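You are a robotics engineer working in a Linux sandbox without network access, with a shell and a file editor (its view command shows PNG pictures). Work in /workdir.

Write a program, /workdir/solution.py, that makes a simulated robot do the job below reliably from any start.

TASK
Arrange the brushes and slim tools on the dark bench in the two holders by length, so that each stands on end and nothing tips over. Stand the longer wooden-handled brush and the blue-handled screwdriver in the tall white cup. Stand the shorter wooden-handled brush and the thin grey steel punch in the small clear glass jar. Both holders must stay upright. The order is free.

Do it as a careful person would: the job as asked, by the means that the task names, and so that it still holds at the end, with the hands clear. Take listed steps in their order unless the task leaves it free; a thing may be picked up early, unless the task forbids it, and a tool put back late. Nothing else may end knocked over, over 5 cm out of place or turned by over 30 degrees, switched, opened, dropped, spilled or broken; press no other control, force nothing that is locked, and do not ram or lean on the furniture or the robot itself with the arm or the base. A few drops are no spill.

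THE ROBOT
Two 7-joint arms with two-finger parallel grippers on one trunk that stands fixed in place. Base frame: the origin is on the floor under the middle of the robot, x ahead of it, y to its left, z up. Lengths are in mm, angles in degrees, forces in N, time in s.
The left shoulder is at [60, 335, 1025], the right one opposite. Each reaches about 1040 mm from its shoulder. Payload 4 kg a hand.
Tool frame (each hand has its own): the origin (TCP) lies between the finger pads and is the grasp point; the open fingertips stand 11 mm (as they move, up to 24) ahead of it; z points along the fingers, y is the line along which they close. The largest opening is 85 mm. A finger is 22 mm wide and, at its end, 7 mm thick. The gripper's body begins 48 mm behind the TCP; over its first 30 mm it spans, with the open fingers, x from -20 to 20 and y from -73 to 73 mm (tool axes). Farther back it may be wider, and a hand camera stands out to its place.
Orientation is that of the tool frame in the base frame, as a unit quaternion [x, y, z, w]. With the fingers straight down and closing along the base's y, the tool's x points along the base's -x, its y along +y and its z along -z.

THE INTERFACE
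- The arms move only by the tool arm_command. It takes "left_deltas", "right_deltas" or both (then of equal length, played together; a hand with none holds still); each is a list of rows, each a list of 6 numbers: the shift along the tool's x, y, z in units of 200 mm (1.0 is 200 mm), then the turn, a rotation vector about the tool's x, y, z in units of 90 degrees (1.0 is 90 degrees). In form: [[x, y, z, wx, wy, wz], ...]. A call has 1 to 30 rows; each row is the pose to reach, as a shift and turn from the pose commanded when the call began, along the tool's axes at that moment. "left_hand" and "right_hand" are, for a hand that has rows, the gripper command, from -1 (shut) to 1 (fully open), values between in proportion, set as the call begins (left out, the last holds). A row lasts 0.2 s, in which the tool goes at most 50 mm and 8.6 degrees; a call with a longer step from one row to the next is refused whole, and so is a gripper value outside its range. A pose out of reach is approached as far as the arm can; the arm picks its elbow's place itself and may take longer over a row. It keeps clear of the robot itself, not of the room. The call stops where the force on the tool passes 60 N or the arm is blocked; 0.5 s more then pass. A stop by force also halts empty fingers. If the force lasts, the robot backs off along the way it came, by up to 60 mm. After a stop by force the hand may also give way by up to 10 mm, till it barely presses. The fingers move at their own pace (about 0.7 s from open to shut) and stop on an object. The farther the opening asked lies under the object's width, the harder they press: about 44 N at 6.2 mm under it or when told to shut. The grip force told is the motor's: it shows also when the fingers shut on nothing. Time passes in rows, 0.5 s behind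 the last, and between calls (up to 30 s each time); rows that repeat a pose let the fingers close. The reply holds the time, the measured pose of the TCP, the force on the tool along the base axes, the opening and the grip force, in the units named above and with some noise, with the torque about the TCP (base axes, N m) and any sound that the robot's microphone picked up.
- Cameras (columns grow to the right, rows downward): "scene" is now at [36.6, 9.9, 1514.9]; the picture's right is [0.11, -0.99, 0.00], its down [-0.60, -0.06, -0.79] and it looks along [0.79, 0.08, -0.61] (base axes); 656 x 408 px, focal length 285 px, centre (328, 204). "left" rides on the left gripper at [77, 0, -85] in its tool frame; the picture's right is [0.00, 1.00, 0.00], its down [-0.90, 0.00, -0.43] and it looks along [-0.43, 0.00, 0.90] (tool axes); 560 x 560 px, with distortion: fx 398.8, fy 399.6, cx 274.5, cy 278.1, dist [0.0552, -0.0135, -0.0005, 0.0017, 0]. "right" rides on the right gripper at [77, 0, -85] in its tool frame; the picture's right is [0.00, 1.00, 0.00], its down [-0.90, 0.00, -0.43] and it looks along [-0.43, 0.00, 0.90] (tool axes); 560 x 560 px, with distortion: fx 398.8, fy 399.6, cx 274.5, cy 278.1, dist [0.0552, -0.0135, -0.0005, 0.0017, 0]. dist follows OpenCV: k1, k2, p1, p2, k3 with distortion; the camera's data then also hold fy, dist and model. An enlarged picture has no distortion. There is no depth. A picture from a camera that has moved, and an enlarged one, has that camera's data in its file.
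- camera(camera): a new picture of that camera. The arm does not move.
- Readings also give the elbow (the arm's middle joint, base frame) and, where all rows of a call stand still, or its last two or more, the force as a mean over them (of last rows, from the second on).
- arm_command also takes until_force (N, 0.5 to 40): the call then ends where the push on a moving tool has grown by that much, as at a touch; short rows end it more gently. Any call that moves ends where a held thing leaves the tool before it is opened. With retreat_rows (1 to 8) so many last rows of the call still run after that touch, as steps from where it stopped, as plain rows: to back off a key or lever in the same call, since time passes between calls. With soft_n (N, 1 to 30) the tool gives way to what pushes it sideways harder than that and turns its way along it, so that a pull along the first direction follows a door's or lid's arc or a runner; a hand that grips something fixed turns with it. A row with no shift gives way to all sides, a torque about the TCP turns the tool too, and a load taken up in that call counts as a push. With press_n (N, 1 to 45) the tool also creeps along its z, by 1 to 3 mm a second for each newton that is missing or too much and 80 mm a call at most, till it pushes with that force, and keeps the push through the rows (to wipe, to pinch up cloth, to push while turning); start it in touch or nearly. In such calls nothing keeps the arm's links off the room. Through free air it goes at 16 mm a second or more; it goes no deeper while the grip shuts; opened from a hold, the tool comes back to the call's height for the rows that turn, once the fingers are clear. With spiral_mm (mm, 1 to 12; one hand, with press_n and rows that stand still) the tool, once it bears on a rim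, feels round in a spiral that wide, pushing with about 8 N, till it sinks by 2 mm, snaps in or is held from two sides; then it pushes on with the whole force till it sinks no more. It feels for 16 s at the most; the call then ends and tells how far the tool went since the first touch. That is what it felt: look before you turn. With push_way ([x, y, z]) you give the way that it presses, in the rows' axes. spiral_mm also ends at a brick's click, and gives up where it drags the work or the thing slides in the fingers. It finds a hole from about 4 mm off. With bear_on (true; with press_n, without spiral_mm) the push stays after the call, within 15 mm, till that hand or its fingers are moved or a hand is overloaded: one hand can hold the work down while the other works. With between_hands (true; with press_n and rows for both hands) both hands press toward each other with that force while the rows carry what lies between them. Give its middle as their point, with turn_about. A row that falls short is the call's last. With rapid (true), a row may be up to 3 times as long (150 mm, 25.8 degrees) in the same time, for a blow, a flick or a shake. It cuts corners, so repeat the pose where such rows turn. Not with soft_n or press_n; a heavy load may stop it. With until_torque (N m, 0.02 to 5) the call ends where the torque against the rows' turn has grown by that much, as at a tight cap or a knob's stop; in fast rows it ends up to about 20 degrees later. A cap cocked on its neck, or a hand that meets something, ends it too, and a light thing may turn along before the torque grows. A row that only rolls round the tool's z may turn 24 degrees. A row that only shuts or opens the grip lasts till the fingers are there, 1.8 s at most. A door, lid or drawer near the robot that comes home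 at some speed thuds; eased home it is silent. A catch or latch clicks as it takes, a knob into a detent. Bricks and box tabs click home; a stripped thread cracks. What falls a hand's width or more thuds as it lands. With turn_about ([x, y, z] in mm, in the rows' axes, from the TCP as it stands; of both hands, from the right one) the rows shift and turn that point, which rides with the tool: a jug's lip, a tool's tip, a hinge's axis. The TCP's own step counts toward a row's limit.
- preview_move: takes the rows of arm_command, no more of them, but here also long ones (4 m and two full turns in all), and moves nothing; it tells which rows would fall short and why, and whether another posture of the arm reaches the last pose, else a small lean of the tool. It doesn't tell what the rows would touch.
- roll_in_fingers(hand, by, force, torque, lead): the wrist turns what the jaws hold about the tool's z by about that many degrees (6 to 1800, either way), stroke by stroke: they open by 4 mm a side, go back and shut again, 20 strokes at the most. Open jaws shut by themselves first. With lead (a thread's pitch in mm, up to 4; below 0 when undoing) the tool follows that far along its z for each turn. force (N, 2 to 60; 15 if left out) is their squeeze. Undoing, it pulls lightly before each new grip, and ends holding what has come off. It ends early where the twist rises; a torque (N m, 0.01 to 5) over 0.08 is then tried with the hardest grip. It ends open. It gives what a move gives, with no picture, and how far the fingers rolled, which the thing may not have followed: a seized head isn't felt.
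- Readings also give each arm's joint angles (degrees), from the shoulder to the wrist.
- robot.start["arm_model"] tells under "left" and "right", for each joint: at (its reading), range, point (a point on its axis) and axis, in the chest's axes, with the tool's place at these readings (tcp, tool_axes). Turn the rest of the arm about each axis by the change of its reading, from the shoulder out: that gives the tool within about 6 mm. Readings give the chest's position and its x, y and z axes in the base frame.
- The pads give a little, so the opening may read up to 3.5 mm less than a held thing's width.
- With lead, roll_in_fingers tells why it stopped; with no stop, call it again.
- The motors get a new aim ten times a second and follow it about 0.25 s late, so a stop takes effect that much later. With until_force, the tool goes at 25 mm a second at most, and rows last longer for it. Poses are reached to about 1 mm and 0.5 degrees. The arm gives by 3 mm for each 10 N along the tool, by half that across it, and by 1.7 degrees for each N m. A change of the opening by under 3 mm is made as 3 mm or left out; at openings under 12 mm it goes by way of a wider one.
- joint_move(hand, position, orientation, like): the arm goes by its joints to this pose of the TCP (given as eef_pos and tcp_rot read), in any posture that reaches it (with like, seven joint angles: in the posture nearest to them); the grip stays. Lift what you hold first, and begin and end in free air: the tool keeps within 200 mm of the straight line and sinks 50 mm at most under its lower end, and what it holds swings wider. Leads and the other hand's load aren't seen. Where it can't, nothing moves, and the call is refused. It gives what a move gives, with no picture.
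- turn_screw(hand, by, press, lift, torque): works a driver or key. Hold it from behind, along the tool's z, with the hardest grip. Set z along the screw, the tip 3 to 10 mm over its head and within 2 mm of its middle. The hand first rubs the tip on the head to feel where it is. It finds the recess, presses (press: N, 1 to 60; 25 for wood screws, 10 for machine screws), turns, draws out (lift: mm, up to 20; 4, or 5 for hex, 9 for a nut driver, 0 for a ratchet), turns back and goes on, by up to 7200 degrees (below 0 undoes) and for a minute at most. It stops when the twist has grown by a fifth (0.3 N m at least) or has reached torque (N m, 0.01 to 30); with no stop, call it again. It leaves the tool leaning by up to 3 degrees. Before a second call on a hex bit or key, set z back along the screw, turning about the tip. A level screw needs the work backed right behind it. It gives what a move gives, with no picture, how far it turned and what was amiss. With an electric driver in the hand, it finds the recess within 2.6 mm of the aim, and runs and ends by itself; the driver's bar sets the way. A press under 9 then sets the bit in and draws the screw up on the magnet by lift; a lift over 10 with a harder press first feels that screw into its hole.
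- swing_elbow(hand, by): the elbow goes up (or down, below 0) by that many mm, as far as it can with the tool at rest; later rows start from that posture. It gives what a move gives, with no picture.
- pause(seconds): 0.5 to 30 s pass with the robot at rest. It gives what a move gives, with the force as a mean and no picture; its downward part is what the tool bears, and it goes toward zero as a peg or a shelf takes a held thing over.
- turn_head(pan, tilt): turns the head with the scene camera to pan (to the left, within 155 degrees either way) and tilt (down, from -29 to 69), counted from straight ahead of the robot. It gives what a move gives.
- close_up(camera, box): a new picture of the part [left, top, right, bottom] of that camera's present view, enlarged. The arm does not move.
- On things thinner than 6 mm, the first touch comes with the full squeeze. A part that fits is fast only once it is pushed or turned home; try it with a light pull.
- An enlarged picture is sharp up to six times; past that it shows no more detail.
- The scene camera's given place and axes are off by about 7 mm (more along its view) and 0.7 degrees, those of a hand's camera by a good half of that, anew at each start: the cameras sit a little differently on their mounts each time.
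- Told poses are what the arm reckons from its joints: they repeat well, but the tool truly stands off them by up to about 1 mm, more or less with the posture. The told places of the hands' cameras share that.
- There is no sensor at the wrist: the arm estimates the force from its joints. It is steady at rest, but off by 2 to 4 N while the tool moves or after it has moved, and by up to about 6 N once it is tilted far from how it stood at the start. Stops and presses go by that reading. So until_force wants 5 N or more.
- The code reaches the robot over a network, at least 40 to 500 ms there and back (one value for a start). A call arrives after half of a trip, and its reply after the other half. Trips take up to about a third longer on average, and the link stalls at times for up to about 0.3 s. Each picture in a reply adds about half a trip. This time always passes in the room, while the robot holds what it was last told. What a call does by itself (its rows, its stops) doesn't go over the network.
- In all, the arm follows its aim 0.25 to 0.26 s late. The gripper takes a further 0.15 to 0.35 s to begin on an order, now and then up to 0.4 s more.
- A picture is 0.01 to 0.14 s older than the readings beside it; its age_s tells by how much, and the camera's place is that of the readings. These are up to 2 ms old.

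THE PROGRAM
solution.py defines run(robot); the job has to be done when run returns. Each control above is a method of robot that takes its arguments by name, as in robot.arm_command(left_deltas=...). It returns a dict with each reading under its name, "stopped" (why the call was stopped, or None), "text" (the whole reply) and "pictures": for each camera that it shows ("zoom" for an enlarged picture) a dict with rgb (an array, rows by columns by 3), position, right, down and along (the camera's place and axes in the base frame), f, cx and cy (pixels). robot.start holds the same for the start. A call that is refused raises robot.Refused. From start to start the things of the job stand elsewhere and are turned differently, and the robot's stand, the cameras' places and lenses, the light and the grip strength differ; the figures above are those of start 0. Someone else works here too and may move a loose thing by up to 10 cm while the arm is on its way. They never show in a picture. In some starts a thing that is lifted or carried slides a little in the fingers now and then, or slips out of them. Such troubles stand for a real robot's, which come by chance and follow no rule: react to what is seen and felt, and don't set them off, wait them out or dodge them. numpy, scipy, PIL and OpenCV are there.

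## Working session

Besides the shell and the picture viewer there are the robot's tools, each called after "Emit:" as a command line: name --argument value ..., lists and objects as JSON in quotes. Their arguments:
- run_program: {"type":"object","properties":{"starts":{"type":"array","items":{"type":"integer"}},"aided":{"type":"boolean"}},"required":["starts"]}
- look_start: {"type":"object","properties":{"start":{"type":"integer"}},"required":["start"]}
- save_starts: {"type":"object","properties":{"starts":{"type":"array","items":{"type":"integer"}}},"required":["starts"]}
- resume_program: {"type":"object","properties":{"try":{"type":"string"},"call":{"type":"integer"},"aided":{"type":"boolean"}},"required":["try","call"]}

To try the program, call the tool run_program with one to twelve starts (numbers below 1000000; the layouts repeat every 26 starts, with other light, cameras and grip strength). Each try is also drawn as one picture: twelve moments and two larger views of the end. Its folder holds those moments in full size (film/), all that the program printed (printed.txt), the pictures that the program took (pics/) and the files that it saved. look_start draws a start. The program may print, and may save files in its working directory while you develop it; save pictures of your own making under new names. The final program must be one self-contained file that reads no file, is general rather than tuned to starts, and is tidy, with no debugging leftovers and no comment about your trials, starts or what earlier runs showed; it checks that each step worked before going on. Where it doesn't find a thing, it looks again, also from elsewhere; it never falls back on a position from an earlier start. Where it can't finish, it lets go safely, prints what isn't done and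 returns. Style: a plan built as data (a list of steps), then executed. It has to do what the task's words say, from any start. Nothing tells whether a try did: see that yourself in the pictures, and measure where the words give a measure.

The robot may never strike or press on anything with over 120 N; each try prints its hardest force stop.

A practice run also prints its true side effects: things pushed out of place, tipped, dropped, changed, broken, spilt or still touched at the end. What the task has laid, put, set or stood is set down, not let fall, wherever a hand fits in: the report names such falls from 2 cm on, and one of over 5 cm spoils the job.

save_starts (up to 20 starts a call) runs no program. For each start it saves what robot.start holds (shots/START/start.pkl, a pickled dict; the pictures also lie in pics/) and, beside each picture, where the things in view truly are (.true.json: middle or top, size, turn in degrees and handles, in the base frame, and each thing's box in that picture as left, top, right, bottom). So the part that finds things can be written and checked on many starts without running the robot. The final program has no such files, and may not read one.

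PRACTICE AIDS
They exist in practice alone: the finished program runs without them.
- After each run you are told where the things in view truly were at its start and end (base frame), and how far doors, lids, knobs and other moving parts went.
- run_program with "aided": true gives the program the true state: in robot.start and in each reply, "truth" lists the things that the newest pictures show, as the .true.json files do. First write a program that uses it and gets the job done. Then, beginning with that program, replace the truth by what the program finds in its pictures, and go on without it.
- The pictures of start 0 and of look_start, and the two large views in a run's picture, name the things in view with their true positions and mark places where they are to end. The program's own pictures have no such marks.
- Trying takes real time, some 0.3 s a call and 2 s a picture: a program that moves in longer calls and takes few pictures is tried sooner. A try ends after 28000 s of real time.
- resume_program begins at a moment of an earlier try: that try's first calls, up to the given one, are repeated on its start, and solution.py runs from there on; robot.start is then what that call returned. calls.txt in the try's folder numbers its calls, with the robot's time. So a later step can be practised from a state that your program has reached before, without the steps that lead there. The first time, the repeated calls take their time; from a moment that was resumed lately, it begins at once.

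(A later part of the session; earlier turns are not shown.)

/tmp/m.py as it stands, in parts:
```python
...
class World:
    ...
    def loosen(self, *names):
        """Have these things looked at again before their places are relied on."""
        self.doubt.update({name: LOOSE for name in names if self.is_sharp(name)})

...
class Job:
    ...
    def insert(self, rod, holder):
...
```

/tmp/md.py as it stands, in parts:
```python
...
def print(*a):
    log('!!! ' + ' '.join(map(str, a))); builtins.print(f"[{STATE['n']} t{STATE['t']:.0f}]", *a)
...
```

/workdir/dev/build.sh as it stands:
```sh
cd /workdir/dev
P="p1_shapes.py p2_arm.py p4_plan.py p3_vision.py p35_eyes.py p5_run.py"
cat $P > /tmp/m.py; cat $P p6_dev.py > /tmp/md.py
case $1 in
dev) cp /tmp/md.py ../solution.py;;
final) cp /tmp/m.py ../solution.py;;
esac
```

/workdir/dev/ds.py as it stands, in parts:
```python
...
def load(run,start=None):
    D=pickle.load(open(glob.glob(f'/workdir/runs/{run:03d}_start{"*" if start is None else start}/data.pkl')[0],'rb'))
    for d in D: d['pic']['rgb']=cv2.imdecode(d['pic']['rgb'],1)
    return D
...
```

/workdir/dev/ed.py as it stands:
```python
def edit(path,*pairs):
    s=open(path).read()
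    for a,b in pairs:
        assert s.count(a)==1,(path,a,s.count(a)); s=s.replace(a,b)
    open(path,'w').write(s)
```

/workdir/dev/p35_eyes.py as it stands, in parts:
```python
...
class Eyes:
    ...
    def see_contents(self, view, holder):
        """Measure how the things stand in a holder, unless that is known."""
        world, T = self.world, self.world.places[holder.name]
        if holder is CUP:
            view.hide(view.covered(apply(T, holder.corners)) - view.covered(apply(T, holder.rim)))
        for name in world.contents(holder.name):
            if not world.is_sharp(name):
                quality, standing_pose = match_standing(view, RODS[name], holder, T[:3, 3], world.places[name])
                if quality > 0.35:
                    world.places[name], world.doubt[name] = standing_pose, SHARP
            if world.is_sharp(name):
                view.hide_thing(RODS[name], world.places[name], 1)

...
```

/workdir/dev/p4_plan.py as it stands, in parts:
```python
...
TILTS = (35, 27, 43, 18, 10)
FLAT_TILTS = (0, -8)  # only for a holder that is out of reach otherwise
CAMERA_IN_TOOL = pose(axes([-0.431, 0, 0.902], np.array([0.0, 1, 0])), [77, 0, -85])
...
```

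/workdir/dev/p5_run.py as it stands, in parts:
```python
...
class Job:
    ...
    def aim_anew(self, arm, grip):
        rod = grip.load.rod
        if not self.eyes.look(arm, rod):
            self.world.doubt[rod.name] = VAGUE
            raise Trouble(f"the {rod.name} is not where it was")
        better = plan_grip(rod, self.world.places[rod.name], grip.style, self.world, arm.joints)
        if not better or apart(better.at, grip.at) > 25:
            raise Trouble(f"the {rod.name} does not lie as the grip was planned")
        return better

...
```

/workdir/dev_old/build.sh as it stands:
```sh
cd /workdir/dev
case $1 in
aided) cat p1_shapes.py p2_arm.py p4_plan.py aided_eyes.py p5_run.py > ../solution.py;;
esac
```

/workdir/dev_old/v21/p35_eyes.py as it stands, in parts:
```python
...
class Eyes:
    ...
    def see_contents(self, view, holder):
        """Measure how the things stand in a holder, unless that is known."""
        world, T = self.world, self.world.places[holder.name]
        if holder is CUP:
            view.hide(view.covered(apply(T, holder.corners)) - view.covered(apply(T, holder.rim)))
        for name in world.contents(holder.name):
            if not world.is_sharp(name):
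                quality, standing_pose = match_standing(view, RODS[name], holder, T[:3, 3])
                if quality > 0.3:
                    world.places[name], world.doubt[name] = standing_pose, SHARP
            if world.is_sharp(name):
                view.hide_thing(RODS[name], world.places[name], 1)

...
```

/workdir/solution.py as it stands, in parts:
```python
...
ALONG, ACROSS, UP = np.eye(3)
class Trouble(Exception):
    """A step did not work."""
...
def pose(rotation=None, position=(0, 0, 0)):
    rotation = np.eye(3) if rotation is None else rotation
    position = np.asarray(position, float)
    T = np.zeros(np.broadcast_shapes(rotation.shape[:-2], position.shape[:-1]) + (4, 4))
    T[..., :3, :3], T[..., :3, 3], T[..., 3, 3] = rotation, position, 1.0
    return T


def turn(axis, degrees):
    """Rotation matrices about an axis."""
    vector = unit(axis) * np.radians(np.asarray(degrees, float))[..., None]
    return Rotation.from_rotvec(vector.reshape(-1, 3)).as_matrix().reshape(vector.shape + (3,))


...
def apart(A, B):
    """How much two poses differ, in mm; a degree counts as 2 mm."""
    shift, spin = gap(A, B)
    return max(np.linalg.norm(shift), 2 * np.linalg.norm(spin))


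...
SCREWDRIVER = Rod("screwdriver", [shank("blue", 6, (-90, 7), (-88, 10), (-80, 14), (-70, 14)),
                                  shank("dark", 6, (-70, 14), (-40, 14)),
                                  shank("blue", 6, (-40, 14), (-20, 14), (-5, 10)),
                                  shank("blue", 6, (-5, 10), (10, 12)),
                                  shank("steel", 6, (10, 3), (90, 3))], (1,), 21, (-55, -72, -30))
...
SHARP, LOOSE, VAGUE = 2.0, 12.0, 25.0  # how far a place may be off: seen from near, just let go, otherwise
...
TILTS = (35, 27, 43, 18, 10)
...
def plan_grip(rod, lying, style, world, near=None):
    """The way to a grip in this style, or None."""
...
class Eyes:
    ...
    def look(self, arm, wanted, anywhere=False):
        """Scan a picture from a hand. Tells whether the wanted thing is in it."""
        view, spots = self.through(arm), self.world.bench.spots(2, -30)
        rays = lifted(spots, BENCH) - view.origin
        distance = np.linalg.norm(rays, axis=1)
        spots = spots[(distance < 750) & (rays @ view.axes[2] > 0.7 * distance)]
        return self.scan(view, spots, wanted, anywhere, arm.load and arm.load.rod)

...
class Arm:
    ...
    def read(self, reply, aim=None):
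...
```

```bash
cd /workdir; export OMP_NUM_THREADS=1; python - <<'E'
import sys; sys.path.insert(0,'dev')
from ed import edit
edit('dev/p35_eyes.py',("                if quality > 0.3:\n","                if quality > 0.35:\n"))
E
sh dev/build.sh none; timeout 570 python dev/t_stand.py m 'long brush,screwdriver' all | cut -c1-700; python - <<'E'
import pickle
R=pickle.load(open('/tmp/stand_m.pkl','rb')); print([(r['tag'],r['rod'],round(float(r['q']),2)) for r in R if r['q']<.37])
E
```

```text
long brush 1 75 err [0.9 1.6 3.  3.5 7.7] q [0.29 0.45 0.46 0.52 0.66] dtilt [0.4 1.4 4.9] t 3.8
     [('24:241_right', 0.61, 8)]
long brush 2 76 err [ 0.8  1.1  3.9  7.9 15.1] q [0.33 0.39 0.45 0.51 0.6 ] dtilt [ 0.5  3.1 15.5] t 3.8
     [('017_start35:191', 0.4, 9), ('017_start36:180', 0.43, 15), ('020_start88:187', 0.37, 10)]
screwdriver 1 1 err [32.1 32.1 32.1 32.1 32.1] q [0.49 0.49 0.49 0.49 0.49] dtilt [17.4 17.4 17.4] t 1.1
     [('026_start114:194', 0.49, 32)]
screwdriver 2 76 err [ 6.9 13.1 22.6 29.4 35. ] q [0.26 0.34 0.43 0.57 0.64] dtilt [ 3.7 12.7 22.8] t 1.4
     [('012_start2:265', 0.62, 16), ('012_start3:181', 0.52, 15), ('016_start10:182', 0.33, 21), ('016_start11:202', 0.47, 16), ('016_start9:174', 0.42, 33), ('017_start35:191', 0.45, 30), ('019_start62:193', 0.45, 23), ('019_start63:253', 0.64, 16), ('019_start78:204', 0.63, 15), ('019_start79:194', 0.62, 29), ('020_start104:189', 0.48, 26), ('020_start87:189', 0.35, 35), ('020_start88:187', 0.49, 22), ('020_start89:205', 0.48, 23), ('026_start115:228', 0.47, 20), ('13:336_right', 0.53, 21), ('14:257_right', 0.4, 24)]
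[('016_start10:182', 'long brush', 0.33), ('016_start10:182', 'screwdriver', 0.33), ('016_start10:191', 'long brush', 0.29), ('020_start87:189', 'screwdriver', 0.35), ('020_start88:187', 'long brush', 0.37), ('026_start114:190', 'screwdriver', 0.36), ('15:261_right', 'screwdriver', 0.26), ('18:230_right', 'screwdriver', 0.34)]
```

```bash
cd /workdir; python - <<'E'
import sys; sys.path.insert(0,'dev')
from ed import edit
edit('dev/p35_eyes.py',("                if quality > 0.35:\n","                if quality > (0.25 if name == SCREWDRIVER.name else 0.35):\n"))
E
sh dev/build.sh dev; cat >> solution.py <<'E'
_costs = insertion_costs
def insertion_costs(rod, lying, holder, world, tilts):
    if tilts is TILTS: return {}
    return _costs(rod, lying, holder, world, tilts[:1] if world.places['cup'][0, 3] > 950 else tilts[1:])
E
python -c "import ast;ast.parse(open('solution.py').read())"
```

```text
(no output)
```

Emit:
run_program --starts '[25,18]' --aided true

```text
start 25: the program ran to its end; ended at 740 s after 325 calls; force stops 0; side effects: none; picture: runs/034_start25/film.png
truly, at the start (base frame, mm): paste brush middle [797.0, 149.0, 872.0], turned 178.0 degrees; catch jar middle [755.0, 356.0, 905.0], turned -129.0 degrees; pin punch middle [655.0, 499.0, 865.0], turned 99.0 degrees; brass brush middle [820.0, -178.0, 875.0], turned -14.0 degrees; condensate cup middle [1010.0, -83.0, 935.0], turned -75.0 degrees; screwdriver middle [585.0, 281.0, 872.0], turned 108.0 degrees
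truly, at the end (base frame, mm): paste brush middle [769.0, 354.0, 929.0], turned -23.0 degrees; catch jar middle [755.0, 356.0, 905.0], turned -129.0 degrees; pin punch middle [747.0, 370.0, 934.0], turned -65.0 degrees; brass brush middle [1020.0, -99.0, 964.0], turned -50.0 degrees; condensate cup middle [1010.0, -83.0, 935.0], turned -75.0 degrees; screwdriver middle [991.0, -67.0, 954.0], turned -10.0 degrees
[48 t105] fetch 'short brush' 'jar': the short brush does not lie as the grip was planned
[51 t112] fetch 'short brush' 'jar': the short brush does not lie as the grip was planned
[55 t119] fetch 'short brush' 'jar': the short brush does not lie as the grip was planned
[94 t199] fetch 'long brush' 'cup': the long brush does not lie as the grip was planned
[98 t207] fetch 'long brush' 'cup': the long brush does not lie as the grip was planned
[220 t499] fetch 'short brush' 'jar': the short brush does not lie as the grip was planned
[325 t740] Done: all four stand in their holders.
cpu 112 calls 325 sim 740.2

start 18: the program ran to its end; ended at 742 s after 237 calls; force stops 0; side effects: none; picture: runs/034_start18/film.png
truly, at the start (base frame, mm): paste brush middle [596.0, 225.0, 872.0], turned 53.0 degrees; catch jar middle [824.0, 116.0, 905.0], turned -58.0 degrees; pin punch middle [781.0, 301.0, 865.0], turned 40.0 degrees; brass brush middle [776.0, -307.0, 875.0], turned -14.0 degrees; condensate cup middle [818.0, -120.0, 935.0], turned 148.0 degrees; screwdriver middle [596.0, -36.0, 872.0], turned 102.0 degrees
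truly, at the end (base frame, mm): paste brush middle [596.0, 225.0, 872.0], turned 53.0 degrees; catch jar middle [824.0, 116.0, 905.0], turned -58.0 degrees; pin punch middle [781.0, 301.0, 865.0], turned 40.0 degrees; brass brush middle [776.0, -307.0, 875.0], turned -14.0 degrees; condensate cup middle [818.0, -120.0, 935.0], turned 148.0 degrees; screwdriver middle [799.0, -107.0, 954.0], turned 169.0 degrees
[23 t50] fetch 'short brush' 'jar': no grip on the short brush serves to stand it in the jar
[34 t92] fetch 'short brush' 'jar': no grip on the short brush serves to stand it in the jar
[40 t117] fetch 'short brush' 'jar': no grip on the short brush serves to stand it in the jar
[52 t158] fetch 'long brush' 'cup': the long brush is not where it was
[58 t176] fetch 'long brush' 'cup': the long brush is not where it was
[64 t194] fetch 'long brush' 'cup': the long brush is not where it was
[71 t214] fetch 'short brush' 'jar': no grip on the short brush serves to stand it in the jar
[77 t238] fetch 'short brush' 'jar': no grip on the short brush serves to stand it in the jar
[83 t267] fetch 'short brush' 'jar': no grip on the short brush serves to stand it in the jar
[97 t312] fetch 'long brush' 'cup': the long brush is not where it was
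[103 t329] fetch 'long brush' 'cup': the long brush is not where it was
[109 t347] fetch 'long brush' 'cup': the long brush is not where it was
[114 t361] fetch 'short brush' 'jar': no grip on the short brush serves to stand it in the jar
[119 t382] fetch 'short brush' 'jar': no grip on the short brush serves to stand it in the jar
[126 t411] fetch 'punch' 'jar': no grip on the punch serves to stand it in the jar
[141 t458] fetch 'long brush' 'cup': the long brush is not where it was
[147 t476] fetch 'long brush' 'cup': the long brush is not where it was
[187 t577] fetch 'punch' 'jar': no grip on the punch serves to stand it in the jar
[194 t604] fetch 'punch' 'jar': no grip on the punch serves to stand it in the jar
[209 t641] fetch 'punch' 'jar': no grip on the punch serves to stand it in the jar
[211 t650] fetch 'punch' 'jar': no grip on the punch serves to stand it in the jar
[217 t674] fetch 'punch' 'jar': no grip on the punch serves to stand it in the jar
[223 t692] fetch 'punch' 'jar': no grip on the punch serves to stand it in the jar
[228 t708] fetch 'punch' 'jar': no grip on the punch serves to stand it in the jar
[237 t742] Not done: the short brush was not seen to stand in the jar; the punch was not seen to stand in the jar; the long brush was not seen to stand in the cup
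cpu 238 calls 237 sim 741.5
```

```bash
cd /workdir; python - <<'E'
import sys; sys.path.insert(0,'dev')
from ed import edit
edit('dev/p4_plan.py',('FLAT_TILTS = (0, -8)  # only','FLAT_TILTS = (0,)  # only'))
E
sh dev/build.sh final; awk '/^4[0-9] /,/^5[6] /' runs/034_start25/trace.txt | cut -c1-190 | head -50; echo ...; awk '/^9[0-9] /,/^99 /' runs/034_start25/trace.txt | cut -c1-190 | head -40
```

```text
40 t90.9 arm_c l [700.1, 27.5, 958.6] q[32, 42, 1, 69, 20, 46, -44] rows10 w27.6 F[-1.0, -0.2, -2.0] 
== locate short brush
== search short brush
41 t92.9 joint l [656.6, 28.7, 984.0] q[31, 40, 0, 63, 12, 60, -36] dq1 w27.6 F[2.2, 0.1, 0.1] 
42 t95.0 arm_c l [656.7, 28.8, 983.9] q[31, 40, 0, 63, 12, 60, -36] rows3 w85.2 F[1.5, 0.2, -0.2] 
43 --- camera {'camera': 'left'}
      short brush q0.72 [709.9, 26.4, 872.0] yaw-180 el0 up1.0 ERR[1.9, -0.6, 0.0] dyaw-0.6 tilt0 0.7s
== take Style(hand='left', foot=-1, tilt=0, skew=0, hold=None) cost 3.4
44 t98.8 joint l [615.7, 49.8, 1017.4] q[27, 47, 0, 40, 0, 93, -27] dq1 w85.2 F[1.0, -1.2, -1.5] 
45 --- camera {'camera': 'left'}
      short brush q0.83 [709.9, 26.0, 872.0] yaw-179 el0 up1.0 ERR[1.9, -1.0, 0.0] dyaw-0.5 tilt0 0.8s
46 t102.8 arm_c l [615.8, 49.7, 1017.2] q[27, 47, 0, 40, 0, 93, -27] rows3 w34.0 F[1.0, -1.1, -1.5] 
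47 t104.7 arm_c l [654.6, 28.9, 926.9] q[27, 57, 0, 37, 0, 86, -27] rows6 w34.0 F[1.6, 0.0, -0.2] 
48 --- camera {'camera': 'left'}
      short brush q0.73 [710.2, 27.0, 872.0] yaw1 el0 up1.0 ERR[2.2, 0.0, 0.0] dyaw179.6 tilt0 1.0s
!!! fetch 'short brush' 'jar': the short brush does not lie as the grip was planned
== withdraw 
49 t109.4 arm_c l [615.8, 49.9, 1017.6] q[27, 47, 0, 40, 0, 93, -27] rows14 w34.0 F[0.3, -1.5, -0.5] 
== locate cup
== locate jar
== locate short brush
== fetch short brush jar
== take Style(hand='left', foot=1, tilt=0, skew=0, hold=None) cost 3.4
50 t111.8 arm_c l [615.8, 49.8, 1017.2] q[27, 47, 0, 40, 0, 93, -27] rows3 w85.2 F[0.2, -1.6, -0.6] 
51 --- camera {'camera': 'left'}
      short brush q0.77 [709.7, 26.0, 872.0] yaw-179 el0 up1.0 ERR[1.7, -1.0, 0.0] dyaw-0.4 tilt0 0.6s
!!! fetch 'short brush' 'jar': the short brush does not lie as the grip was planned
== withdraw 
== locate cup
== locate jar
== locate short brush
== fetch short brush jar
== take Style(hand='left', foot=-1, tilt=0, skew=0, hold=None) cost 4.0
52 --- camera {'camera': 'left'}
      short brush q0.83 [709.6, 26.1, 872.0] yaw-179 el0 up1.0 ERR[1.6, -0.9, 0.0] dyaw-0.4 tilt0 0.6s
53 t117.4 arm_c l [615.8, 49.8, 1017.2] q[27, 47, 0, 40, 0, 93, -27] rows3 w34.0 F[0.3, -1.5, -0.5] 
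54 t119.2 arm_c l [654.4, 29.6, 927.0] q[27, 57, 0, 37, 0, 86, -27] rows6 w34.0 F[0.7, -2.1, -0.8] 
55 --- camera {'camera': 'left'}
      short brush q0.72 [710.2, 26.9, 872.0] yaw1 el0 up1.0 ERR[2.2, -0.1, 0.0] dyaw179.6 tilt0 1.0s
!!! fetch 'short brush' 'jar': the short brush does not lie as the grip was planned
== withdraw 
== locate cup
== locate jar
== locate long brush
== search long brush
56 t122.1 joint l [654.9, 35.7, 968.3] q[26, 56, 1, 31, 0, 93, -27] dq1 w34.0 F[1.6, -0.9, -1.3] 
...
90 t192.9 joint r [644.2, -173.7, 1016.9] q[14, 44, -2, 47, 1, 89, -46] dq2 w85.2 F[-0.4, 0.8, -1.0] 
91 --- camera {'camera': 'right'}
      long brush q0.89 [709.0, -211.8, 875.0] yaw150 el0 up1.0 ERR[0.0, 0.2, 0.0] dyaw179.9 tilt0 1.0s
92 t197.1 arm_c r [644.0, -173.4, 1016.8] q[14, 44, -2, 47, 1, 89, -46] rows3 w40.0 F[-0.2, 0.9, -1.1] 
93 t198.8 arm_c r [643.0, -173.5, 926.8] q[14, 46, -1, 60, 1, 75, -46] rows5 w40.0 F[0.6, 0.7, -1.8] 
94 --- camera {'camera': 'right'}
      long brush q0.72 [678.9, -170.6, 875.0] yaw149 el0 up1.0 ERR[31.9, -18.6, 0.0] dyaw-179.5 tilt0 1.3s
!!! fetch 'long brush' 'cup': the long brush does not lie as the grip was planned
== withdraw 
95 t203.7 arm_c r [644.1, -174.2, 1017.3] q[14, 44, -1, 47, 1, 89, -45] rows13 w40.0 F[0.0, 1.7, -1.9] 
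== locate cup
== locate jar
== locate long brush
== fetch long brush cup
== take Style(hand='right', foot=-1, tilt=0, skew=0, hold=None) cost 3.1
96 t205.1 joint r [613.4, -131.8, 1017.2] q[19, 41, -1, 53, 1, 87, -51] dq1 w40.0 F[-0.3, 1.6, -1.2] 
97 t207.1 arm_c r [613.4, -131.8, 1017.2] q[19, 41, -1, 52, 1, 87, -51] rows3 w85.2 F[-0.4, 1.7, -1.1] 
98 --- camera {'camera': 'right'}
      long brush q0.89 [648.3, -152.9, 875.0] yaw149 el0 up1.0 ERR[1.3, -0.9, 0.0] dyaw-179.5 tilt0 1.1s
      short brush q0.28 [709.3, 25.7, 872.0] yaw-180 el0 up1.0 ERR[1.3, -1.3, 0.0] dyaw-0.7 tilt0 0.7s
!!! fetch 'long brush' 'cup': the long brush does not lie as the grip was planned
== withdraw 
== locate cup
== locate jar
== locate long brush
== fetch long brush cup
== take Style(hand='right', foot=1, tilt=0, skew=0, hold=None) cost 2.9
99 t213.3 joint r [631.0, -158.2, 1017.3] q[16, 42, -2, 50, 1, 88, 12] dq1 w85.2 F[0.5, 1.4, -1.0] 
```

```bash
cd /workdir; python - <<'E'
import sys; sys.path.insert(0,'dev')
from ed import edit
edit('dev/p5_run.py',('''        rod = grip.load.rod
        if not self.eyes.look(arm, rod):
            self.world.doubt[rod.name] = VAGUE
            raise Trouble(f"the {rod.name} is not where it was")
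        better = plan_grip(rod, self.world.places[rod.name], grip.style, self.world, arm.joints)
        if not better or apart(better.at, grip.at) > 25:
''','''        world, rod = self.world, grip.load.rod
        pointing = world.places[rod.name][:3, 0]
        if not self.eyes.look(arm, rod):
            world.doubt[rod.name] = VAGUE
            raise Trouble(f"the {rod.name} is not where it was")
        if len(rod.feet) > 1 and world.places[rod.name][:3, 0] @ pointing < 0:  # from near, a brush's ends look alike
            world.places[rod.name] = world.places[rod.name] @ pose(turn(UP, 180))
        better = plan_grip(rod, world.places[rod.name], grip.style, world, arm.joints)
        if not better or apart(better.at, grip.at) > 25:
            world.loosen(rod.name)
'''))
E
sh dev/build.sh final; diff dev_old/final_v21.py solution.py; awk 'length>125' solution.py | wc -l
export OMP_NUM_THREADS=1; sed -n 1,40p dev/mock2.py | cut -c1-200
```

```text
366a367,370
>     def loosen(self, *names):
>         """Have these things looked at again before their places are relied on."""
>         self.doubt.update({name: LOOSE for name in names if self.is_sharp(name)})
> 
538a543
> FLAT_TILTS = (0,)  # only for a holder that is out of reach otherwise
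722c727
< def insertion_costs(rod, lying, holder, world):
---
> def insertion_costs(rod, lying, holder, world, tilts):
726c731
<     for hand, foot, tilt in itertools.product(HANDS, rod.feet, TILTS):
---
>     for hand, foot, tilt in itertools.product(HANDS, rod.feet, tilts):
985a991,993
>         if rod is PUNCH:  # seen end on, it cannot be told from the dark spots in the glass
>             T = place(numbers)
>             match *= min(np.linalg.norm(np.cross(T[:3, 0], unit(T[:3, 3] - view.origin))) / 0.25, 1)
1025c1033
< def match_standing(view, rod, holder, centre):
---
> def match_standing(view, rod, holder, centre, last):
1034c1042,1048
<         return [(np.array([*numbers[:4], spin, foot]), 0) for spin in spins for foot in rod.feet]
---
>         return [(np.array([*numbers[:4], bearing(last[:3, 2]) + spin, foot]), 0) for spin in spins for foot in rod.feet]
> 
>     def likelihood(fit):
>         """The quality of a fit, less if it reaches through the wall or does not lean on it."""
>         points = apply(fit[1], rod.skin) - centre
>         play = holder.bore - np.hypot(*points[points[:, 2] < holder.height, :2].T).max()
>         return fit[0] - 0.01 * np.clip(abs(play) - 3, 0, 10)
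1038,1040c1052,1059
<     spread = np.array([3, 3, 2, 2, 15, 1e-3])
<     tint = view.tint(rod, centre + UP * rod.length / 2)
<     return search(view, rod, tint, place, guesses, spread, 14 if rod in SIX_SIDED else 4, variants)
---
>     middle = apply(last, rod.stations[:1] * UP)[0] - centre
>     former = middle + np.outer(np.array([holder.floor, holder.height]) - middle[2], last[:3, 0] * np.sign(last[2, 0]))
>     # Colour does not tell a lean along the line of sight, so the far rim, the near rim and the middle each get a try.
>     sides = np.sign(guesses[:, 2:4] @ (centre - view.origin)[:2]) * (np.hypot(*guesses[:, 2:4].T) > holder.bore - 12)
>     groups = [guesses[sides == side] for side in (1, -1, 0)] + [np.array([[*former[:, :2].ravel(), 0, 1]])]
>     spread, tint = np.array([3, 3, 2, 2, 15, 1e-3]), view.tint(rod, centre + UP * rod.length / 2)
>     tries = 8 if rod in SIX_SIDED else 4
>     return max((search(view, rod, tint, place, group, spread, tries, variants) for group in groups), key=likelihood)
1273,1274c1292,1293
<                 quality, standing_pose = match_standing(view, RODS[name], holder, T[:3, 3])
<                 if quality > 0.3:
---
>                 quality, standing_pose = match_standing(view, RODS[name], holder, T[:3, 3], world.places[name])
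>                 if quality > (0.25 if name == SCREWDRIVER.name else 0.35):
1447a1467
>         self.sights, self.shunned = {}, {}                # lines of sight to each thing: the latest, and those in vain
1481c1501
<                     self.world.doubt.update({name: LOOSE for name in HOLDERS if self.world.is_sharp(name)})
---
>                     self.world.loosen(*HOLDERS, *self.world.inside)
1518c1538,1539
<         world, seen, used = self.world, False, []
---
>         world, seen = self.world, False
>         used = self.sights[thing.name] = self.shunned.pop(thing.name, [])
1551c1572
<         self.world.doubt.update(dict.fromkeys(self.world.contents(holder.name), LOOSE))
---
>         self.world.loosen(*self.world.contents(holder.name))
1558,1559c1579,1581
<             self.costs = {style: cost + 0.6 * tried[style.kind()]
<                           for style, cost in insertion_costs(rod, lying, holder, self.world).items()}
---
>             problem = rod, lying, holder, self.world
>             costs = insertion_costs(*problem, TILTS) or insertion_costs(*problem, FLAT_TILTS)
>             self.costs = {style: cost + 0.6 * tried[style.kind()] for style, cost in costs.items()}
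1569c1591,1592
<         self.world.doubt[rod.name] = self.world.doubt[holder.name] = LOOSE
---
>         self.world.loosen(rod.name, holder.name, *self.world.contents(holder.name))
>         self.shunned = {name: self.sights.get(name, []) for name in (rod.name, holder.name)}
1573c1596,1597
<         rod = grip.load.rod
---
>         world, rod = self.world, grip.load.rod
>         pointing = world.places[rod.name][:3, 0]
1575c1599
<             self.world.doubt[rod.name] = VAGUE
---
>             world.doubt[rod.name] = VAGUE
1577c1601,1603
<         better = plan_grip(rod, self.world.places[rod.name], grip.style, self.world, arm.joints)
---
>         if len(rod.feet) > 1 and world.places[rod.name][:3, 0] @ pointing < 0:  # from near, a brush's ends look alike
>             world.places[rod.name] = world.places[rod.name] @ pose(turn(UP, 180))
>         better = plan_grip(rod, world.places[rod.name], grip.style, world, arm.joints)
1578a1605
>             world.loosen(rod.name)
0
"""Real layouts with one thing moved by 50-100 mm (even N) or one rod dropped between its place and its holder (odd N)."""
import sys; sys.path.insert(0,'/workdir/dev')
from mock import *
import glob,re,os
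FULL={0:dict(jar=(962,172,0)),8:dict(jar=(754,-92,0))}
def layout(s):
    P=truth_of(s)
    f=sorted(glob.glob(f'/workdir/runs/*_start{s}/replies.pkl'))
    if len(P)<6 and f:
        for c,k,r in pickle.load(open(f[-1],'rb')):
            if not isinstance(r,str):
                for t in r.get('truth',[]):
                    n=NAMES.get(t['name'])
                    if n and n not in P: P[n]=pose(None,[*t['centre'][:2],BENCH]) if n in HOLDERS else RODS[n].lying([*t['centre'][:2],t['yaw'],0])
    assert len(P)==6
    return P
def case(a,count=13):
    s=(a//2)%count; start=pickle.load(open(f'/workdir/shots/{s}/start.pkl','rb')); bench=Bench(View(start['pictures']['scene']))
    P=layout(s); rng=np.random.default_rng(a)
    while True:
        n=rng.choice(list(THINGS if a%2==0 else RODS)); T=P[n]
        if a%2==0: N=shifted(T,rng.uniform(50,100)*heading(rng.uniform(0,360)))
        else:
            h=next(h for r,h in TASKS if r.name==n); xy=T[:2,3]+rng.uniform(0,1)*(P[h.name][:2,3]-T[:2,3])+rng.normal(0,50,2)
            N=RODS[n].lying([*xy,rng.uniform(0,360),rng.choice(RODS[n].rolls)])
        pts=apply(N,THINGS[n].corners if n in HOLDERS else RODS[n].skin); w=World(P).without(n)
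        if bench.inset(pts).min()>5 and w.clearance(pts,0)>(15 if a%2==0 else 3) and not any(np.linalg.norm(N[:2,3]-w.places[h][:2,3])<(72 if n in HOLDERS else HOLDERS[h].radius) for h in HOLDERS if h
    P[n]=N; note=f'layout {s} {n} -> {N[:2,3].round()} yaw {bearing(N[:3,0]):.0f} gap {w.clearance(pts,0):.0f}'
    pts=bench.CORNER+bench.CELL*np.moveaxis(np.indices(bench.CELLS),0,-1); bench.bare=np.minimum(bench.inset(pts),World(P).clearance(lifted(pts,BENCH+10)[...,None,:],0))
    return start,P,bench,note
if __name__=='__main__':
    for a in map(int,sys.argv[1:]):
        start,P,bench,note=case(a); print('---',a,note); go(start,P,bench)
```

```bash
cd /workdir; ls; ls dev dev_old; wc -l solution.py; cp solution.py dev_old/final_v22.py; python3 -c "import ast;ast.parse(open('solution.py').read());print('ok')"
```

```text
dev
dev_old
pics
runs
shots
solution.py
start0
v
dev:
aided_eyes.py
base.py
build.sh
ds.py
ed.py
ends.py
endsf.py
mk.sh
mk_stand.py
mock.py
mock2.py
p1_shapes.py
p2_arm.py
p35_eyes.py
p3_vision.py
p4_plan.py
p5_run.py
p6_dev.py
rp.py
sheet.py
show_absent.py
show_stand.py
stand.pkl
t_absent.py
t_block.py
t_carry.py
t_far.py
t_grips.py
t_plan.py
t_punch.py
t_route.py
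t_slips.py
t_stand.py
tv.py
why.py
x_side.py

dev_old:
aided_eyes.py
base.py
build.sh
ds.py
final_v21.py
mk.sh
p1_shapes.py
p2_arm.py
p3_vision.py
p4_plan.py
p5_run.py
solution_aided.py
t_plan.py
tv.py
v17
v19
v20
v21
1705 solution.py
ok
```

```bash
cd /workdir; sh dev/build.sh final; diff solution.py dev_old/final_v22.py && echo same; grep -n "FLAT_TILTS" solution.py; grep -n "open(\|truth\|pickle" solution.py
```

```text
same
543:FLAT_TILTS = (0,)  # only for a holder that is out of reach otherwise
1580:            costs = insertion_costs(*problem, TILTS) or insertion_costs(*problem, FLAT_TILTS)
```

Emit:
run_program --starts '[50,51,39,40,41,42]'

```text
start 50: the program ran to its end; ended at 528 s after 215 calls; force stops 0; side effects: none; picture: runs/035_start50/film.png
truly, at the start (base frame, mm): paste brush middle [560.0, 170.0, 872.0], turned -38.0 degrees; catch jar middle [976.0, 92.0, 905.0], turned 130.0 degrees; pin punch middle [670.0, 297.0, 865.0], turned 53.0 degrees; brass brush middle [793.0, -185.0, 875.0], turned 115.0 degrees; condensate cup middle [984.0, -248.0, 935.0], turned -65.0 degrees; screwdriver middle [607.0, -252.0, 872.0], turned 158.0 degrees
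truly, at the end (base frame, mm): paste brush middle [981.0, 101.0, 929.0], turned -111.0 degrees; catch jar middle [976.0, 92.0, 905.0], turned 130.0 degrees; pin punch middle [967.0, 78.0, 934.0], turned 38.0 degrees; brass brush middle [994.0, -263.0, 964.0], turned -63.0 degrees; condensate cup middle [984.0, -247.0, 935.0], turned -64.0 degrees; screwdriver middle [972.0, -227.0, 954.0], turned -45.0 degrees
insert 'long brush' 'cup': the long brush cannot be stood in the cup from this grip
Done: all four stand in their holders.

start 51: the program ran to its end; ended at 487 s after 226 calls; force stops 0; side effects: none; picture: runs/035_start51/film.png
truly, at the start (base frame, mm): paste brush middle [797.0, 149.0, 872.0], turned 178.0 degrees; catch jar middle [755.0, 356.0, 905.0], turned -129.0 degrees; pin punch middle [655.0, 499.0, 865.0], turned 99.0 degrees; brass brush middle [820.0, -178.0, 875.0], turned -14.0 degrees; condensate cup middle [1010.0, -83.0, 935.0], turned -75.0 degrees; screwdriver middle [585.0, 281.0, 872.0], turned 108.0 degrees
truly, at the end (base frame, mm): paste brush middle [757.0, 370.0, 929.0], turned 56.0 degrees; catch jar middle [755.0, 356.0, 905.0], turned -129.0 degrees; pin punch middle [762.0, 359.0, 928.0], turned -151.0 degrees; brass brush middle [1039.0, -84.0, 960.0], turned -179.0 degrees; condensate cup middle [1010.0, -83.0, 935.0], turned -75.0 degrees; screwdriver middle [987.0, -82.0, 954.0], turned -2.0 degrees
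Done: all four stand in their holders.

start 39: the program ran to its end; ended at 1074 s after 411 calls; force stops 0; side effects: none; picture: runs/035_start39/film.png
truly, at the start (base frame, mm): paste brush middle [556.0, 8.0, 872.0], turned -152.0 degrees; catch jar middle [923.0, -70.0, 905.0], turned -20.0 degrees; pin punch middle [943.0, 46.0, 865.0], turned 20.0 degrees; brass brush middle [706.0, -510.0, 875.0], turned 68.0 degrees; condensate cup middle [917.0, -177.0, 935.0], turned -16.0 degrees; screwdriver middle [749.0, -284.0, 872.0], turned 85.0 degrees
truly, at the end (base frame, mm): paste brush middle [928.0, -57.0, 929.0], turned 79.0 degrees; catch jar middle [923.0, -70.0, 905.0], turned -20.0 degrees; pin punch middle [917.0, -77.0, 929.0], turned 7.0 degrees; brass brush middle [902.0, -186.0, 965.0], turned 84.0 degrees; condensate cup middle [917.0, -177.0, 935.0], turned -16.0 degrees; screwdriver middle [921.0, -155.0, 954.0], turned -63.0 degrees
fetch 'long brush' 'cup': the long brush slipped out of the fingers
insert 'long brush' 'cup': the long brush cannot be stood in the cup from this grip
insert 'long brush' 'cup': the long brush cannot be stood in the cup from this grip
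insert 'screwdriver' 'cup': the screwdriver cannot be stood in the cup from this grip
Done: all four stand in their holders.

start 40: the program ran to its end; ended at 545 s after 227 calls; force stops 0; side effects: none; picture: runs/035_start40/film.png
truly, at the start (base frame, mm): paste brush middle [557.0, 102.0, 872.0], turned -69.0 degrees; catch jar middle [934.0, -101.0, 905.0], turned 58.0 degrees; pin punch middle [762.0, 309.0, 865.0], turned 118.0 degrees; brass brush middle [716.0, -320.0, 875.0], turned -14.0 degrees; condensate cup middle [911.0, -356.0, 935.0], turned -66.0 degrees; screwdriver middle [507.0, -218.0, 872.0], turned 76.0 degrees
truly, at the end (base frame, mm): paste brush middle [936.0, -113.0, 929.0], turned -90.0 degrees; catch jar middle [934.0, -101.0, 905.0], turned 58.0 degrees; pin punch middle [940.0, -86.0, 934.0], turned -97.0 degrees; brass brush middle [940.0, -363.0, 960.0], turned 168.0 degrees; condensate cup middle [911.0, -356.0, 935.0], turned -66.0 degrees; screwdriver middle [890.0, -352.0, 954.0], turned -7.0 degrees
Done: all four stand in their holders.

start 41: the program ran to its end; ended at 1002 s after 402 calls; force stops 0; side effects: none; picture: runs/035_start41/film.png
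truly, at the start (base frame, mm): paste brush middle [544.0, 154.0, 872.0], turned 4.0 degrees; catch jar middle [863.0, -31.0, 905.0], turned 28.0 degrees; pin punch middle [846.0, 413.0, 865.0], turned 63.0 degrees; brass brush middle [559.0, -189.0, 875.0], turned -31.0 degrees; condensate cup middle [981.0, -219.0, 935.0], turned -81.0 degrees; screwdriver middle [565.0, -31.0, 872.0], turned -15.0 degrees
truly, at the end (base frame, mm): paste brush middle [869.0, -15.0, 930.0], turned -144.0 degrees; catch jar middle [863.0, -31.0, 905.0], turned 28.0 degrees; pin punch middle [854.0, -29.0, 929.0], turned -60.0 degrees; brass brush middle [1010.0, -211.0, 960.0], turned -161.0 degrees; condensate cup middle [981.0, -220.0, 935.0], turned -81.0 degrees; screwdriver middle [961.0, -227.0, 954.0], turned 22.0 degrees
fetch 'short brush' 'jar': the short brush does not lie as the grip was planned
insert 'short brush' 'jar': the short brush slipped out of the fingers
insert 'screwdriver' 'cup': the cup is not where it was
Not done: the long brush was not seen to stand in the cup

start 42: the program ran to its end; ended at 477 s after 197 calls; force stops 0; side effects: none; picture: runs/035_start42/film.png
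truly, at the start (base frame, mm): paste brush middle [474.0, 189.0, 872.0], turned 79.0 degrees; catch jar middle [789.0, 187.0, 905.0], turned -150.0 degrees; pin punch middle [576.0, 261.0, 865.0], turned -115.0 degrees; brass brush middle [678.0, -226.0, 875.0], turned -151.0 degrees; condensate cup middle [659.0, -49.0, 935.0], turned 71.0 degrees; screwdriver middle [489.0, 61.0, 872.0], turned 8.0 degrees
truly, at the end (base frame, mm): paste brush middle [791.0, 177.0, 929.0], turned 102.0 degrees; catch jar middle [789.0, 187.0, 905.0], turned -149.0 degrees; pin punch middle [782.0, 202.0, 934.0], turned -68.0 degrees; brass brush middle [678.0, -54.0, 964.0], turned -9.0 degrees; condensate cup middle [659.0, -49.0, 935.0], turned 71.0 degrees; screwdriver middle [637.0, -41.0, 954.0], turned -22.0 degrees
Done: all four stand in their holders.
```

```bash
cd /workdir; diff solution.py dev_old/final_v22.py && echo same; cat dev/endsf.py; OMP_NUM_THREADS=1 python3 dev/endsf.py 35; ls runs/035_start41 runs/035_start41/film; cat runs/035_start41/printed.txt
```

```text
same
"""End views of unaided tries: the scene view of the end and the last two hand pictures."""
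import sys,glob,os,cv2,numpy as np
rows=[]
for d in sorted(glob.glob(f'/workdir/runs/{int(sys.argv[1]):03d}_start*'),key=lambda s:int(s.split('start')[-1])):
    if len(sys.argv)>2 and d.split('start')[-1] not in sys.argv[2:]: continue
    last=cv2.imread(sorted(glob.glob(d+'/film/*.png'))[-1])
    pics=[p for p in sorted(glob.glob(d+'/pics/*.png')) if 'left' in p or 'right' in p]
    t=[cv2.resize(last,(448,280))]+[cv2.resize(cv2.imread(p),(280,280)) for p in pics[-2:]]
    r=np.hstack(t); cv2.putText(r,d.split('_')[-1],(5,25),0,0.9,(255,255,255),2); rows.append(r)
if len(rows)%2: rows.append(rows[0]*0)
cv2.imwrite('/workdir/v/a.png',np.vstack([np.hstack(rows[i:i+2]) for i in range(0,len(rows),2)]))
runs/035_start41:
calls.txt
film
film.png
pics
printed.txt
solution.py

runs/035_start41/film:
00_0s.png
01_35s.png
02_77s.png
03_110s.png
04_159s.png
05_224s.png
06_361s.png
07_509s.png
08_668s.png
09_749s.png
10_875s.png
11_1002s.png
fetch 'short brush' 'jar': the short brush does not lie as the grip was planned
insert 'short brush' 'jar': the short brush slipped out of the fingers
insert 'screwdriver' 'cup': the cup is not where it was
Not done: the long brush was not seen to stand in the cup
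```

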